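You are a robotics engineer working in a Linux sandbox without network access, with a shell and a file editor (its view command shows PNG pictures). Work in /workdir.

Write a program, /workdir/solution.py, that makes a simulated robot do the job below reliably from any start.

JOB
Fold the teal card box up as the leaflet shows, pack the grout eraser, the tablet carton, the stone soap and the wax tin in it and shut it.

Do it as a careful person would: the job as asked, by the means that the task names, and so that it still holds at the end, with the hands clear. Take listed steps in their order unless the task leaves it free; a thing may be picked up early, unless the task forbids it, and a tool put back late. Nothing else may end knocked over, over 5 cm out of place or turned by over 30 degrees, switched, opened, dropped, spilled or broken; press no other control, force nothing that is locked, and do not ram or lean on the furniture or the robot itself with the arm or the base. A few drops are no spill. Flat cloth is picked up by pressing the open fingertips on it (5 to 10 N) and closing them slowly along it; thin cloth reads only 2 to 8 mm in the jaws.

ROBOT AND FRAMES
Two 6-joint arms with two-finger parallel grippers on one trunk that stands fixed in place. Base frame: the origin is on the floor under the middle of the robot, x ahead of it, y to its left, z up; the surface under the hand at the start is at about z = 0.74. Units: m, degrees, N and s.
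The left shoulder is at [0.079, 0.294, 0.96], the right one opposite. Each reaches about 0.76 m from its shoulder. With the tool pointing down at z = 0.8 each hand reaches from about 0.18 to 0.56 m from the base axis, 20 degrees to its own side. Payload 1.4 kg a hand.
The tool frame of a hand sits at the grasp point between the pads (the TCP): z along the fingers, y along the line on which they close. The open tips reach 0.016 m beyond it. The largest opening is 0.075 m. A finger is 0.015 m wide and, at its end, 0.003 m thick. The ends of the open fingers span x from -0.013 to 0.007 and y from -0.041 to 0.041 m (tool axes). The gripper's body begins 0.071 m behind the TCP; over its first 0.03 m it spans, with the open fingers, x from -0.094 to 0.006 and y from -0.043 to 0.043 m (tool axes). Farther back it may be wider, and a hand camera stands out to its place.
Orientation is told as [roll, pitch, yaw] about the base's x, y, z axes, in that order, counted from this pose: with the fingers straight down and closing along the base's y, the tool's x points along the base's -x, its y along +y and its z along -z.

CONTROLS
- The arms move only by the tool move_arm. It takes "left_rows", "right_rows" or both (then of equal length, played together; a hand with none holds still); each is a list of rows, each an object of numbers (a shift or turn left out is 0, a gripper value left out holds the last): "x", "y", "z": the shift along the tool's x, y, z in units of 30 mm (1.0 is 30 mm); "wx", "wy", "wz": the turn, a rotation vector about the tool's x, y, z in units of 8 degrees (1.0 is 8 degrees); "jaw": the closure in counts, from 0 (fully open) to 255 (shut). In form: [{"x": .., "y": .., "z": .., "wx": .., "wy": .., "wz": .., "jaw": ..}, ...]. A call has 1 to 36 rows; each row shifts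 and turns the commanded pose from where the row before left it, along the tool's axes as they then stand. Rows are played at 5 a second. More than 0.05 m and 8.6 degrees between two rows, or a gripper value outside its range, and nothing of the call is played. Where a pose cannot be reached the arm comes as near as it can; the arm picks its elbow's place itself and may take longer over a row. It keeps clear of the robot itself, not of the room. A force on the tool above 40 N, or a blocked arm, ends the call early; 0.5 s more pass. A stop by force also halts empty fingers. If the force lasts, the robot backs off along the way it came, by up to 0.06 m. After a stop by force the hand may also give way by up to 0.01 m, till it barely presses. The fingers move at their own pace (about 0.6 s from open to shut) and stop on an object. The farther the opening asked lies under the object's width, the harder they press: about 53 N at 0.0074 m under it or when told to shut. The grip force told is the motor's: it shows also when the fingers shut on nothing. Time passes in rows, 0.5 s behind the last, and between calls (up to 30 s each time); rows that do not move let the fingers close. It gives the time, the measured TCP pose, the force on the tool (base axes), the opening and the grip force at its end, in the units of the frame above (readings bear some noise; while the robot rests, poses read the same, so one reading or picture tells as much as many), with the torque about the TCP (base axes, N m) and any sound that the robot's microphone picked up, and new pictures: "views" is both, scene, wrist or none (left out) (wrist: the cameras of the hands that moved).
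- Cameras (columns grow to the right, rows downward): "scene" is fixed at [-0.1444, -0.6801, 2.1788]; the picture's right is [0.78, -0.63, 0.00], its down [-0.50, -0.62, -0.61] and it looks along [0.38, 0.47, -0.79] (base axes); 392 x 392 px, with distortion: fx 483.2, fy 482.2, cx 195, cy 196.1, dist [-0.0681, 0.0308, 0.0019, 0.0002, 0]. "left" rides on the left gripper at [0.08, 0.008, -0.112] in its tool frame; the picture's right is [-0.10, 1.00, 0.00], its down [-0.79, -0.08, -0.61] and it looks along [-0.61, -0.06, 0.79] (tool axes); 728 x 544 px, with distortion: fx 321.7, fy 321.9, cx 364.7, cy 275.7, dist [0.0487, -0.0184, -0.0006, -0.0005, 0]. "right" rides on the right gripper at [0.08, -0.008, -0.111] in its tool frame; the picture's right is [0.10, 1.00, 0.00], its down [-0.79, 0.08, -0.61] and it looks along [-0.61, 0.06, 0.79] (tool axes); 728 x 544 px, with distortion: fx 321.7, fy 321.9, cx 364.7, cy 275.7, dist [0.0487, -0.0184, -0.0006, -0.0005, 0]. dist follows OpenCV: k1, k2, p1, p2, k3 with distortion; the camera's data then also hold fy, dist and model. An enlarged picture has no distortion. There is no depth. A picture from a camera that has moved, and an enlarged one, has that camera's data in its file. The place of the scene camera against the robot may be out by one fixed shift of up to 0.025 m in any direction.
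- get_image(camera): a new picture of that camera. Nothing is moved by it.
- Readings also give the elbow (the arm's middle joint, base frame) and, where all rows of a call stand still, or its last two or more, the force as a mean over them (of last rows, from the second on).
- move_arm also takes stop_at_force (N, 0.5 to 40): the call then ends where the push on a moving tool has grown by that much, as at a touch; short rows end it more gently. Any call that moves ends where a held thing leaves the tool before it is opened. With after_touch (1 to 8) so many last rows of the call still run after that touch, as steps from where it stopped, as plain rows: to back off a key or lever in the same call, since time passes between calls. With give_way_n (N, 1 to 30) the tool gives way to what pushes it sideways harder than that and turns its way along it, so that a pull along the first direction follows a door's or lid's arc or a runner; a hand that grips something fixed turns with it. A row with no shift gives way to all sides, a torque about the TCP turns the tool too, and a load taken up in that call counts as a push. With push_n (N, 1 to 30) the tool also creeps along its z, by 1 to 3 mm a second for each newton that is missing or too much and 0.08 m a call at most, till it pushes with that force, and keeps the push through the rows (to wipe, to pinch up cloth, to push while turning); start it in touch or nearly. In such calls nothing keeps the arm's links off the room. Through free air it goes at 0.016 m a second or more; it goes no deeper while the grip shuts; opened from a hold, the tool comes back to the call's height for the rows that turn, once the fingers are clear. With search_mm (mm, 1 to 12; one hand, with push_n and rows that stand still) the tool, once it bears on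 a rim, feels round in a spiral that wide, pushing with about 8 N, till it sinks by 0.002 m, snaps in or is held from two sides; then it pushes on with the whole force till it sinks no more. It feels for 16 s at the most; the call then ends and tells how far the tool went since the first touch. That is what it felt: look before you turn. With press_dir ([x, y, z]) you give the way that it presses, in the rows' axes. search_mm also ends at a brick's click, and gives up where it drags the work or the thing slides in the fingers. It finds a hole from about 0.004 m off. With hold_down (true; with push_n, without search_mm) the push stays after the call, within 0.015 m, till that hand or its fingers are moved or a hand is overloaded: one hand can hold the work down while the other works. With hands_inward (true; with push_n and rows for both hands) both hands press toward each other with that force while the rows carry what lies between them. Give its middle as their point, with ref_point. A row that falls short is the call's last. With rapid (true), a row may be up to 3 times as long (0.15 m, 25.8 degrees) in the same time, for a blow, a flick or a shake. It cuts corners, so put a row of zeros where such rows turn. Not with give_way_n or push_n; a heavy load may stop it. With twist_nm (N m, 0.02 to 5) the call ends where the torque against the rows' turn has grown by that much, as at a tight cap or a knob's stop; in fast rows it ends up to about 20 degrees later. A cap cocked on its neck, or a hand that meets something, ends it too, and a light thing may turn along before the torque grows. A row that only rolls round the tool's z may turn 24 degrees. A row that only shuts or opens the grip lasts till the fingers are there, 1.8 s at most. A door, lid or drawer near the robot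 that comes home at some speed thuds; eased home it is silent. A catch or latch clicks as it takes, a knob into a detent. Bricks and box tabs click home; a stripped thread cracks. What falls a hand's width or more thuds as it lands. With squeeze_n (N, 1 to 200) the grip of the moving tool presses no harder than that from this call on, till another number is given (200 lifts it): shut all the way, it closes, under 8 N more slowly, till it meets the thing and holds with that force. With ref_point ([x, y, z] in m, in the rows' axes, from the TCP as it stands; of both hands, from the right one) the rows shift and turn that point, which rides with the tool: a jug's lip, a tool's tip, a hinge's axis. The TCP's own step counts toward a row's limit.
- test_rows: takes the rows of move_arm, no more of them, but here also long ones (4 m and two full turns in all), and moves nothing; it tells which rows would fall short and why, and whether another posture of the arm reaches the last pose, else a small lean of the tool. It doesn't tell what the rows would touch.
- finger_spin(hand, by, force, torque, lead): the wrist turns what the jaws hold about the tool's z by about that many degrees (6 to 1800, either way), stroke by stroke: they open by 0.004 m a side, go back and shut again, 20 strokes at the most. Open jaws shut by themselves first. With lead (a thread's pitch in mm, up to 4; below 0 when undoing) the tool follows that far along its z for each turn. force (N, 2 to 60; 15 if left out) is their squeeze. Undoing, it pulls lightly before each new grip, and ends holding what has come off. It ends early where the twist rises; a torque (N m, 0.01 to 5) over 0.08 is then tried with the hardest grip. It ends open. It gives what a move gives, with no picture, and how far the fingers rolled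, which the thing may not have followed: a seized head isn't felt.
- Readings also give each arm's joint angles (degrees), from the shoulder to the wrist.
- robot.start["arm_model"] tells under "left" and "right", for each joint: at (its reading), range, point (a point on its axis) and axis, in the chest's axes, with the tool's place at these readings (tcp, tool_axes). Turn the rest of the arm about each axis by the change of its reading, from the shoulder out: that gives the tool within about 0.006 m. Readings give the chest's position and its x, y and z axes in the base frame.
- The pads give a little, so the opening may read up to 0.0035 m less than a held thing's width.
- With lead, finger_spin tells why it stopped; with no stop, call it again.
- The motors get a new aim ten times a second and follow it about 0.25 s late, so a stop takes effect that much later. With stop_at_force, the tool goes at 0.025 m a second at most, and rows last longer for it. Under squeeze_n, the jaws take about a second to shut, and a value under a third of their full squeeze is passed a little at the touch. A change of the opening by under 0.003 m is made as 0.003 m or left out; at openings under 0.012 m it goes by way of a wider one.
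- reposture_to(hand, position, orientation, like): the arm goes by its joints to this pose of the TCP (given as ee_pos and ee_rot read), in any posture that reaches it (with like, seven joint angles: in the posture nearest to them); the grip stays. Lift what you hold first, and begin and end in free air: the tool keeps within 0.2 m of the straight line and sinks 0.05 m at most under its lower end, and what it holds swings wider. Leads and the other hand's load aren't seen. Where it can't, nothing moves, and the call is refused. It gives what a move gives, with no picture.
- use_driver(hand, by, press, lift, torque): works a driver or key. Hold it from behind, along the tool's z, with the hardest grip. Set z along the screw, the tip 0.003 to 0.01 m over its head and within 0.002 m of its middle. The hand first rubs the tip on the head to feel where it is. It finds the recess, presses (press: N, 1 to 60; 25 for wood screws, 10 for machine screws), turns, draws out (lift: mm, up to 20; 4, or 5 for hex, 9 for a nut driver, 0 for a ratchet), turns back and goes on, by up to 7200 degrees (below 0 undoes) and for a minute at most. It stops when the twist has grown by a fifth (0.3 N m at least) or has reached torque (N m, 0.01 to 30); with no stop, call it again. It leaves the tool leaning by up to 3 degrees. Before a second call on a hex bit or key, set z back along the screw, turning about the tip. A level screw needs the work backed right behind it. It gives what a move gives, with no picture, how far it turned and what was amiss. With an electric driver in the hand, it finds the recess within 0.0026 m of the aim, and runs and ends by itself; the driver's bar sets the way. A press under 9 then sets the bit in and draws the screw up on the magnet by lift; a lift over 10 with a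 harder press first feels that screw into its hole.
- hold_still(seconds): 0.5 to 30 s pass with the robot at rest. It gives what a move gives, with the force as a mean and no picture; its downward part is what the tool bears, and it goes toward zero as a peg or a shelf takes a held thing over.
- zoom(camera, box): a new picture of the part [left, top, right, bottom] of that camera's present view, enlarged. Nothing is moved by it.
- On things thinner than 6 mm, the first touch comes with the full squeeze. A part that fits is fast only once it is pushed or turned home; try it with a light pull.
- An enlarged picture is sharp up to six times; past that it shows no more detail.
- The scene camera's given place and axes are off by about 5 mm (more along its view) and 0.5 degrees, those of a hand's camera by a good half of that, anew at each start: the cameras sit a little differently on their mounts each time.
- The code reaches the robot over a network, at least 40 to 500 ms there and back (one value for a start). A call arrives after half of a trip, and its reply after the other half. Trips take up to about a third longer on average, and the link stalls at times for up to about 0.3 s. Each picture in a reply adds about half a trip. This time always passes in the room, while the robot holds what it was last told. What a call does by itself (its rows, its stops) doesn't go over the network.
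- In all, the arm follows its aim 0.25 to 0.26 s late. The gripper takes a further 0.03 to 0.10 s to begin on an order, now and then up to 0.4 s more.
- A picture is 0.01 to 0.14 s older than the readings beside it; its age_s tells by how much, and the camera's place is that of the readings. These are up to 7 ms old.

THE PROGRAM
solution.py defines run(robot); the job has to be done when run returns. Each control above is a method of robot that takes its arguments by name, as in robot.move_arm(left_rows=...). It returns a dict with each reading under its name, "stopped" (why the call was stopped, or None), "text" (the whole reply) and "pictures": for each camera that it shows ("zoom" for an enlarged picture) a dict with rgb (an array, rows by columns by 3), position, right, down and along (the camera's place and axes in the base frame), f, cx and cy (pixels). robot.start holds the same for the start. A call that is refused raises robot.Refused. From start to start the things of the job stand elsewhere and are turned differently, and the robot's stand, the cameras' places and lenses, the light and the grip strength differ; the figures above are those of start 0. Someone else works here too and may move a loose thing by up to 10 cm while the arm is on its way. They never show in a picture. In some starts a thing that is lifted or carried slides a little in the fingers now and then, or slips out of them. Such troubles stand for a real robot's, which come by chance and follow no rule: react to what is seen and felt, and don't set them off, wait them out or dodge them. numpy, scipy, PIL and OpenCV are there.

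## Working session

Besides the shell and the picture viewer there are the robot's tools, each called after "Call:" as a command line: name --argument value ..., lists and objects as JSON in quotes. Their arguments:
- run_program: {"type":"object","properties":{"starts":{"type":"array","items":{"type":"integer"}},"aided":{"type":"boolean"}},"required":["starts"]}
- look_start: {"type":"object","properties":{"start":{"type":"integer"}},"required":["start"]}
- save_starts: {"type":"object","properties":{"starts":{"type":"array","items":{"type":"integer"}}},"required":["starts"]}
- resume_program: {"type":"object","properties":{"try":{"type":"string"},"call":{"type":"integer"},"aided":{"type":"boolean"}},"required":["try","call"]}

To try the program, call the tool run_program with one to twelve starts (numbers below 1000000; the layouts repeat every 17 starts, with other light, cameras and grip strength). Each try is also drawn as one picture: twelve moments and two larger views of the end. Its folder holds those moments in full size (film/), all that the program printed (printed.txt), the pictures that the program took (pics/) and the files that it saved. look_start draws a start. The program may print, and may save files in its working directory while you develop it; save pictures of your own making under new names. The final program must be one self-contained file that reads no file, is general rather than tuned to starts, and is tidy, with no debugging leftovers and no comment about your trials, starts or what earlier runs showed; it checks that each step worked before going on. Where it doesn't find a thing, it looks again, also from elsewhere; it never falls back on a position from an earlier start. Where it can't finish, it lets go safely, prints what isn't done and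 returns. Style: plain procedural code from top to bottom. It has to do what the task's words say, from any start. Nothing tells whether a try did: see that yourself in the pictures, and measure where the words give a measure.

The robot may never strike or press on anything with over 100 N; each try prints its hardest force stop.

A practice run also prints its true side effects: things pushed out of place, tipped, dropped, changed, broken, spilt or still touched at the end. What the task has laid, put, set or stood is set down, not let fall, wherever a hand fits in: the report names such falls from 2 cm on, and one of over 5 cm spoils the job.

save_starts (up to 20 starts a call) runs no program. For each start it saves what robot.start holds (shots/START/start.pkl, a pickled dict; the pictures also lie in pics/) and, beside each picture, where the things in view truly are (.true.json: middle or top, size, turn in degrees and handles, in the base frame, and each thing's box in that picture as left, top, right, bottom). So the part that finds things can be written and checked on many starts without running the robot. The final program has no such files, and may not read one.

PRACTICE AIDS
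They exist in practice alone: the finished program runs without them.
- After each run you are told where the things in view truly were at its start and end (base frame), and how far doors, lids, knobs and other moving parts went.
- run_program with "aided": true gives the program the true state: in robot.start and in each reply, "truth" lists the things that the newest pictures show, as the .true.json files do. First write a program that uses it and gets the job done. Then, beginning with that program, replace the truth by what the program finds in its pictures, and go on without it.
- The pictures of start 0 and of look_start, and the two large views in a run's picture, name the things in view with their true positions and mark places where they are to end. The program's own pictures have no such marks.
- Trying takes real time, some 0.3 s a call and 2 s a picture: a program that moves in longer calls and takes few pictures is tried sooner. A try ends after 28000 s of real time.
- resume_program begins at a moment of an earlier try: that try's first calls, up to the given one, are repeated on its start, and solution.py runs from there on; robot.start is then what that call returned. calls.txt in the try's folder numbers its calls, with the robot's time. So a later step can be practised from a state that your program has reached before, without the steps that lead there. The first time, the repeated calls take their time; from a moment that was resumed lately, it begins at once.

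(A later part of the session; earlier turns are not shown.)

```bash
cd /workdir; ls; ls src dev runs | head -120; wc -l src/* dev/*.py
```

```text
__pycache__
dev
pics
runs
shots
solution.py
src
start0
dev:
cal1.py
cal2.py
cal3.py
cal4.py
devlib.py
dry.py
e1.py
e10.py
e11.py
e12.py
e13.py
e2.py
e3.py
e4.py
e5.py
e6.py
e7.py
e8.py
e9.py
f1.py
f2.py
f3.py
f4.py
f5.py
f6.py
f7.py
f8.py
fit0.py
fits.pkl
g1.py
g2.py
g3.py
geo.py
gs.py
h1.py
idk.py
kin.py
last.sh
lay.py
lib0.py
m.py
mk.sh
mont.py
o.png
o2.png
ortho.npy
ortho.py
reach.py
rect.py
rs.py
scenes.png
sim.py

runs:
002_start1
003_start7
004_start1
005_start1
006_start6
007_start6
008_start6
009_start6
010_start6
011_start6
012_start6
013_start6
014_start6
015_start6
016_start2
016_start6
016_start8
017_start6
018_start6
019_start6
020_start6
021_start6
022_start6
023_start6
024_start6
025_start6
026_start6
027_start6
028_start6
029_start6
030_start6
031_start6
032_start6

src:
a_core.py
b_box.py
c_vision.py
   287 src/a_core.py
    77 src/b_box.py
    95 src/c_vision.py
    43 dev/cal1.py
    10 dev/cal2.py
    26 dev/cal3.py
    27 dev/cal4.py
    85 dev/devlib.py
    16 dev/dry.py
    28 dev/e1.py
    29 dev/e10.py
    22 dev/e11.py
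    26 dev/e12.py
    20 dev/e13.py
    12 dev/e2.py
    18 dev/e3.py
    14 dev/e4.py
    17 dev/e5.py
    20 dev/e6.py
    21 dev/e7.py
    25 dev/e8.py
    31 dev/e9.py
     9 dev/f1.py
    20 dev/f2.py
    22 dev/f3.py
     8 dev/f4.py
    17 dev/f5.py
    18 dev/f6.py
    17 dev/f7.py
    20 dev/f8.py
    56 dev/fit0.py
    34 dev/g1.py
    24 dev/g2.py
    15 dev/g3.py
    14 dev/geo.py
    19 dev/gs.py
     9 dev/h1.py
    12 dev/idk.py
    28 dev/kin.py
    19 dev/lay.py
   144 dev/lib0.py
    11 dev/m.py
    21 dev/mont.py
    24 dev/ortho.py
    11 dev/reach.py
    26 dev/rect.py
     7 dev/rs.py
   135 dev/sim.py
  1689 total
```

```bash
cd /workdir; cat src/a_core.py src/b_box.py
```

```text
from types import SimpleNamespace

import cv2
import numpy as np
from scipy.ndimage import map_coordinates
from scipy.optimize import least_squares
from scipy.spatial.transform import Rotation

# Lengths are in mm, forces in N and angles in degrees; only joint angles are in radians.
HANDS = ("left", "right")
OTHER = {"left": "right", "right": "left"}
SIDE = {"left": 1, "right": -1}
X, Y, Z = np.eye(3)
TIP = np.array([-1.5, 0.0, 16.0])
STIFFNESS = np.array([75, 75, 80, 15, 11, 10]) * 1000.0
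FRICTION_LAG = np.radians([0.15, 0.8, 0.7, 0.4, 0.4, 0.4])
FLEX = np.array([0, 0.9, 0.5, 7.5, 0, 0]) * 1e-6
BACKLASH = np.radians([0, 0, 0, 0.15, 0.25, 0.25])
USUAL_ERRORS = np.r_[np.zeros(13), -0.7, np.zeros(3)]
ERROR_SPREAD = np.r_[0.5, 0.4, 0.5, 2, 1.5, 2.5, [0.22] * 3, [2.7] * 3, 0.3, 0.25, 10, 5, 2]

world = SimpleNamespace()


class Trouble(Exception):
    """A step that could not be brought off."""


# ---------------------------------------------------------------- geometry

def vec(*v):
    return np.array(v, float)


def unit(v):
    return np.asarray(v, float) / np.linalg.norm(v)


def turn(rotation_vector):
    return cv2.Rodrigues(np.radians(np.asarray(rotation_vector, float)))[0]


def turn_of(R):
    return np.degrees(Rotation.from_matrix(R).as_rotvec())


def pose(R=np.eye(3), p=(0, 0, 0)):
    T = np.eye(4)
    T[:3, :3], T[:3, 3] = R, p
    return T


def apply(T, points):
    return np.asarray(points, float) @ T[:3, :3].T + T[:3, 3]


def inverse(T):
    return pose(T[:3, :3].T, -T[:3, :3].T @ T[:3, 3])


def about(point, rotation_vector):
    R = turn(rotation_vector)
    return pose(R, point - R @ point)


def nudge(six):
    return pose(turn(six[:3]), six[3:])


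def tool(z, x):
    """Tool axes with the fingers along z and the camera's side toward x."""
    z = unit(z)
    x = unit(np.asarray(x, float) - z * np.dot(z, x))
    return np.stack([x, np.cross(z, x), z], 1)


def heading(angle):
    return vec(np.cos(np.radians(angle)), np.sin(np.radians(angle)), 0)


# ---------------------------------------------------------------- arms

def make_arm(start, hand):
    model, used = start["arm_model"][hand], [0, 1, 3, 4, 5, 6]
    chest = pose(np.array(start["chest axes"]).T, np.array(start["chest position"]) * 1000)
    axes = np.array(model["axis"])[used] @ chest[:3, :3].T
    home = pose(Rotation.from_matrix(np.array(model["tool_axes"]).T).as_matrix(), np.array(model["tcp"]) * 1000)
    told = SimpleNamespace(zero=np.radians(model["at"])[used], limits=np.radians(model["range"])[used],
                           points=apply(chest, np.array(model["point"])[used] * 1000),
                           axes=axes / np.linalg.norm(axes, axis=1)[:, None], home=chest @ home)
    return SimpleNamespace(**vars(told), told=told, jaw=0.0)


def set_errors(arm, errors):
    """Make the arm's true chain from the told one: joint offsets, the camera's seat, the base's tilt and shift."""
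    told = arm.told
    base = pose(p=errors[14:]) @ about(told.points[0], (*errors[12:14], 0))
    arm.zero, arm.camera = told.zero - np.radians(errors[:6]), arm.seat @ nudge(errors[6:12])
    arm.points, arm.axes, arm.home = apply(base, told.points), told.axes @ base[:3, :3].T, base @ told.home


def chain(arm, q):
    """The tool's pose, and a point on each joint's axis with its direction."""
    R, t, points, axes = np.eye(3), np.zeros(3), np.empty((6, 3)), np.empty((6, 3))
    for i in range(6):
        points[i], axes[i] = R @ arm.points[i] + t, R @ arm.axes[i]
        R = R @ cv2.Rodrigues(arm.axes[i] * (q[i] - arm.zero[i]))[0]
        t = points[i] - R @ arm.points[i]
    return pose(R, t) @ arm.home, points, axes


def cross(a, b):
    return a[..., [1, 2, 0]] * b[..., [2, 0, 1]] - a[..., [2, 0, 1]] * b[..., [1, 2, 0]]


def solve_joints(arm, goal, q, rounds=40, margin=0.0):
    """Joint angles that bring the tool nearest to goal, and the miss that is left."""
    for _ in range(rounds):
        T, points, axes = chain(arm, q)
        miss = np.r_[goal[:3, 3] - T[:3, 3], 200 * cv2.Rodrigues(goal[:3, :3] @ T[:3, :3].T)[0].ravel()]
        if abs(miss).max() < 0.02:
            break
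        J = np.hstack([cross(axes, T[:3, 3] - points), 200 * axes]).T
        step = np.linalg.solve(J.T @ J + 10 * np.eye(6), J.T @ miss)
        q = np.clip(q + step * min(1, 0.4 / abs(step).max()), arm.limits[:, 0] + margin, arm.limits[:, 1] - margin)
    return q, np.linalg.norm(miss)


def sag(arm, q):
    """How far the links hang beyond the motors' readings under their own weight."""
    T, points, axes = chain(arm, q)
    torque = np.zeros(6)
    for mass, centre, last in ((0.9, points[1:3].mean(0), 1), (1.2, points[2:4].mean(0), 2),
                               (0.4, points[4], 3), (0.7, apply(T, (-40, 0, -130)), 5)):
        torque[:last + 1] += (cross(axes, centre - points) @ (-9.81 * mass * Z))[:last + 1]
    return FLEX * torque + BACKLASH * np.tanh(torque / 100)


def read_pose(hand):
    R = Rotation.from_euler("xyz", world.reply[hand + "_ee_rot"], degrees=True).as_matrix() @ np.diag([-1, 1, -1])
    return pose(R, np.array(world.reply[hand + "_ee_pos"]) * 1000)


def read_joints(hand):
    rough = np.radians(world.reply[hand + "_joint angles"])[[0, 1, 3, 4, 5, 6]]
    return solve_joints(world.arms[hand].told, read_pose(hand), rough, 3)[0]


def true_joints(hand):
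    arm, q = world.arms[hand], read_joints(hand)
    return q + sag(arm, q)


def tool_pose(hand):
    return chain(world.arms[hand], true_joints(hand))[0]


def rebase(hand):
    """Take up planning from where the arm now rests."""
    arm = world.arms[hand]
    arm.command, arm.q, arm.trim = read_pose(hand), true_joints(hand), np.zeros(6)
    arm.push, arm.lag = np.zeros(6), np.zeros(6)


def begin(robot):
    world.robot, world.reply = robot, robot.start
    world.arms = {hand: make_arm(robot.start, hand) for hand in HANDS}
    for hand, arm in world.arms.items():
        arm.seat = inverse(read_pose(hand)) @ camera_pose(robot.start["pictures"][hand])
        set_errors(arm, USUAL_ERRORS)
        rebase(hand)


# ---------------------------------------------------------------- motion

def way(p, R, force=(0, 0, 0), at=TIP, jaw=None, step=20, rows=1, moment=(0, 0, 0)):
    """A waypoint in the box's frame: the tool's point `at` goes to p and pushes there with `force`."""
    return SimpleNamespace(p=np.asarray(p, float), R=R, force=np.asarray(force, float), at=np.asarray(at, float),
                           jaw=jaw, step=step, rows=rows, moment=np.asarray(moment, float))


def trace(hand, ways, q, push, box):
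    """Joint angles, joint loads and jaw orders, row by row, for straight runs through the waypoints."""
    arm, out, worst = world.arms[hand], [], 0.0
    for w in ways:
        T = chain(arm, q)[0]
        p0, p1, spin = apply(T, w.at), apply(box, w.p), turn_of(box[:3, :3] @ w.R @ T[:3, :3].T)
        n = int(np.ceil(max(w.rows, np.linalg.norm(p1 - p0) / w.step, np.linalg.norm(spin) / 7)))
        before = push
        for s in np.arange(1, n + 1) / n:
            R, p = turn(spin * s) @ T[:3, :3], p0 + (p1 - p0) * s
            q, miss = solve_joints(arm, pose(R, p - R @ w.at), q)
            _, points, axes = chain(arm, q)
            load = cross(axes, p - points) @ box[:3, :3] @ w.force + axes @ box[:3, :3] @ w.moment
            push, worst = before * (1 - s) + load * s, max(worst, miss)
            out.append((q, push, w.jaw))
    return out, worst


def commands(hand, samples, reach, swing):
    """Rows that lead the soft joints through the samples, ahead by their friction and load."""
    arm, rows = world.arms[hand], []
    for q, push, jaw in samples:
        arm.lag = np.clip(arm.lag + (q - arm.q) / np.radians(0.15), -1, 1)
        arm.trim = arm.trim * np.exp(-abs(q - arm.q) / np.radians(4))
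        arm.q, arm.push = q, push
        aim = q - sag(arm, q) + push / STIFFNESS + arm.lag * FRICTION_LAG + arm.trim
        goal = chain(arm.told, np.clip(aim, *arm.limits.T))[0]
        change = inverse(arm.command) @ goal
        shift, spin = change[:3, 3], turn_of(change[:3, :3])
        n = int(np.ceil(max(1, np.linalg.norm(shift) / reach, np.linalg.norm(spin) / swing)))
        group = []
        for i in range(n):
            values = np.r_[turn(-spin * i / n) @ shift / n / 30, spin / n / 8]
            group.append(dict(zip(("x", "y", "z", "wx", "wy", "wz"), map(float, values))))
        if jaw is not None:
            arm.jaw = group[0]["jaw"] = float(np.clip(255 * (1 - jaw / 75), 0, 255))
        rows.append(group)
        arm.command = goal
    return rows


def play(samples, **options):
    """Play the hands' samples together; returns why they were stopped, if they were."""
    limits = (140, 24) if options.get("rapid") else (48, 8.3)
    groups = {hand: commands(hand, s, *limits) for hand, s in samples.items()}
    rows = {hand: [] for hand in groups}
    for i in range(max(map(len, groups.values()))):
        for hand in groups:
            rows[hand] += groups[hand][i] if i < len(groups[hand]) else []
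        longest = max(map(len, rows.values()))
        for hand in groups:
            rows[hand] += [{"x": 0.0}] * (longest - len(rows[hand]))
    for i in range(0, longest, 36):
        world.reply = world.robot.move_arm(**{hand + "_rows": r[i:i + 36] for hand, r in rows.items()}, **options)
        if "out of reach" in world.reply["text"]:
            world.reply["stopped"] = "out of reach"
        if world.reply["stopped"]:
            for hand in HANDS:
                rebase(hand)
            break
    return world.reply["stopped"]


def move(plans, **options):
    samples = {}
    for hand, ways in plans.items():
        arm = world.arms[hand]
        samples[hand], miss = trace(hand, ways, arm.q, arm.push, world.box)
        if miss > 8:
            raise Trouble(f"the {hand} hand can't reach")
    return play(samples, **options)


def settle(hand, within=1.2, at=TIP):
    """Work off what friction has left of the last move; only in free air."""
    arm = world.arms[hand]
    for _ in range(4):
        q = true_joints(hand)
        if np.linalg.norm(apply(chain(arm, q)[0], at) - apply(chain(arm, arm.q)[0], at)) < within:
            return
        short = arm.q - q
        matters = abs(short) > np.radians([0.05, 0.08, 0.08, 0.15, 0.15, 0.3])
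        onward = matters & (short * arm.lag > 0)
        arm.trim = np.where(onward, arm.trim + 0.6 * short, np.where(matters, 0, arm.trim))
        arm.lag = np.where(matters & ~onward, np.sign(short), arm.lag)
        play({hand: [(arm.q, arm.push, None)] * 2})


def joint_run(hand, goal, jaw=None, pace=14):
    """Samples of a straight run in joint space."""
    arm = world.arms[hand]
    n = int(np.ceil(max(1, (np.degrees(abs(goal - arm.q)) * (1.6, 1.6, 1.3, 1, 1, 0.7)).max() / pace)))
    return [(arm.q + (goal - arm.q) * s, arm.push * (1 - s), jaw) for s in np.arange(1, n + 1) / n]


def in_box(hand, at=TIP):
    """Where a point of the tool is, and the tool's axes, in the box's frame."""
    T = inverse(world.box) @ tool_pose(hand)
    return apply(T, at), T[:3, :3]


def finger(sign, opening=75.0):
    """The inner edge of one fingertip, in the tool's frame."""
    return TIP + sign * opening / 2 * Y


# ---------------------------------------------------------------- the box

CARD = 2.8


def mirrored(half):
    return half + [(-x, y) for x, y in half[::-1]]


def make_panels():
    """Each panel of the flat blank: its parent, a point on its crease, the crease's direction and its outline."""
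    panels = {
        "floor": (None, None, None, mirrored([(86.5, -66.5), (86.5, 66.5)])),
        "front": ("floor", (0, -66.5), -X, mirrored([(88.3, -111.8), (88.3, -66.5)])),
        "top": ("front", (0, -111.8), -X, mirrored([(83.7, -118.4), (84, -111.8)])),
        "inner": ("top", (0, -118.4), -X, mirrored([(29.3, -161.6), (32.5, -164.6), (62.7, -164.6), (66, -161.6),
                                                    (80.7, -161.6), (83.7, -118.4)])),
        "back": ("floor", (0, 66.5), X, mirrored([(86.5, 66.5), (86.5, 112)])),
        "lid": ("back", (0, 112), X, mirrored([(82.7, 112), (82.7, 234.5)])),
        "flap": ("lid", (0, 234.5), X, mirrored([(77, 234.5), (65.2, 270.8)])),
    }
    for s, mark in ((1, "+"), (-1, "-")):
        for name, parent, point, axis, outline in (
                ("side", "floor", (86.5, 0), -s * Y, [(86.5, -63.3), (131.4, -63.3), (131.4, 63.3), (86.5, 63.3)]),
                ("front ear", "side" + mark, (0, -63.3), -X,
                 [(90, -121.8), (119.5, -121.8), (129.6, -101.3), (129.6, -63.3), (90, -63.3)]),
                ("back ear", "side" + mark, (0, 63.3), X,
                 [(90, 63.3), (129.5, 63.3), (129.5, 95.2), (119.5, 115.3), (90, 115.3)]),
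                ("wing", "lid", (82.2, 0), -s * Y, [(82.7, 118), (89.5, 119.8), (97, 125), (103.7, 132.2), (111.5, 144),
                                                    (118.7, 158.4), (118.7, 213), (82.7, 227.8)])):
            panels[name + mark] = (parent, (s * point[0], point[1]), axis, [(s * x, y) for x, y in outline][::s])
    return {name: SimpleNamespace(parent=parent, point=point and vec(*point, CARD / 2), axis=axis,
                                  outline=np.array(outline, float))
            for name, (parent, point, axis, outline) in panels.items()}


PANELS = make_panels()
SLOTS = [np.array([(s * 29.3, -62.4), (s * 29.3, -57.5), (s * 66.1, -57.5), (s * 66.1, -62.4)][::s]) for s in (1, -1)]


def panel_poses(folds):
    poses = {"floor": np.eye(4)}
    for name, panel in PANELS.items():
        if panel.parent:
            poses[name] = poses[panel.parent] @ about(panel.point, panel.axis * folds.get(name, 0))
    return poses


def within(outline, points):
    """Which of the points lie within the outline."""
    a, b = outline[:, None], np.roll(outline, -1, 0)[:, None]
    x, y = points[..., 0].ravel(), points[..., 1].ravel()
    straddles = (a[..., 1] > y) != (b[..., 1] > y)
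    beyond = x < a[..., 0] + (y - a[..., 1]) * (b[..., 0] - a[..., 0]) / (b[..., 1] - a[..., 1] + 1e-9)
    return ((straddles & beyond).sum(0) % 2 == 1).reshape(points.shape[:-1])


def rim(outline, spacing):
    """Points along an anticlockwise outline, with the outward direction at each."""
    points, outward = [], []
    for a, b in zip(outline, np.roll(outline, -1, 0)):
        length = np.linalg.norm(b - a)
        along = (b - a) / length
        for s in np.arange(2.5, length - 2, spacing):
            points.append(a + along * s)
            outward.append((along[1], -along[0]))
    return np.array(points), np.array(outward)


def blank_rim():
    parts = [rim(outline, 3) for outline in [panel.outline for panel in PANELS.values()] + SLOTS]
    points, outward = map(np.vstack, zip(*parts))
    free = ~np.any([within(panel.outline, points + 4.5 * outward) for panel in PANELS.values()], 0)
    free[-len(parts[-1][0]) * 2:] = True
    return np.c_[points[free], np.full(free.sum(), CARD)], np.c_[outward[free], np.zeros(free.sum())]
```

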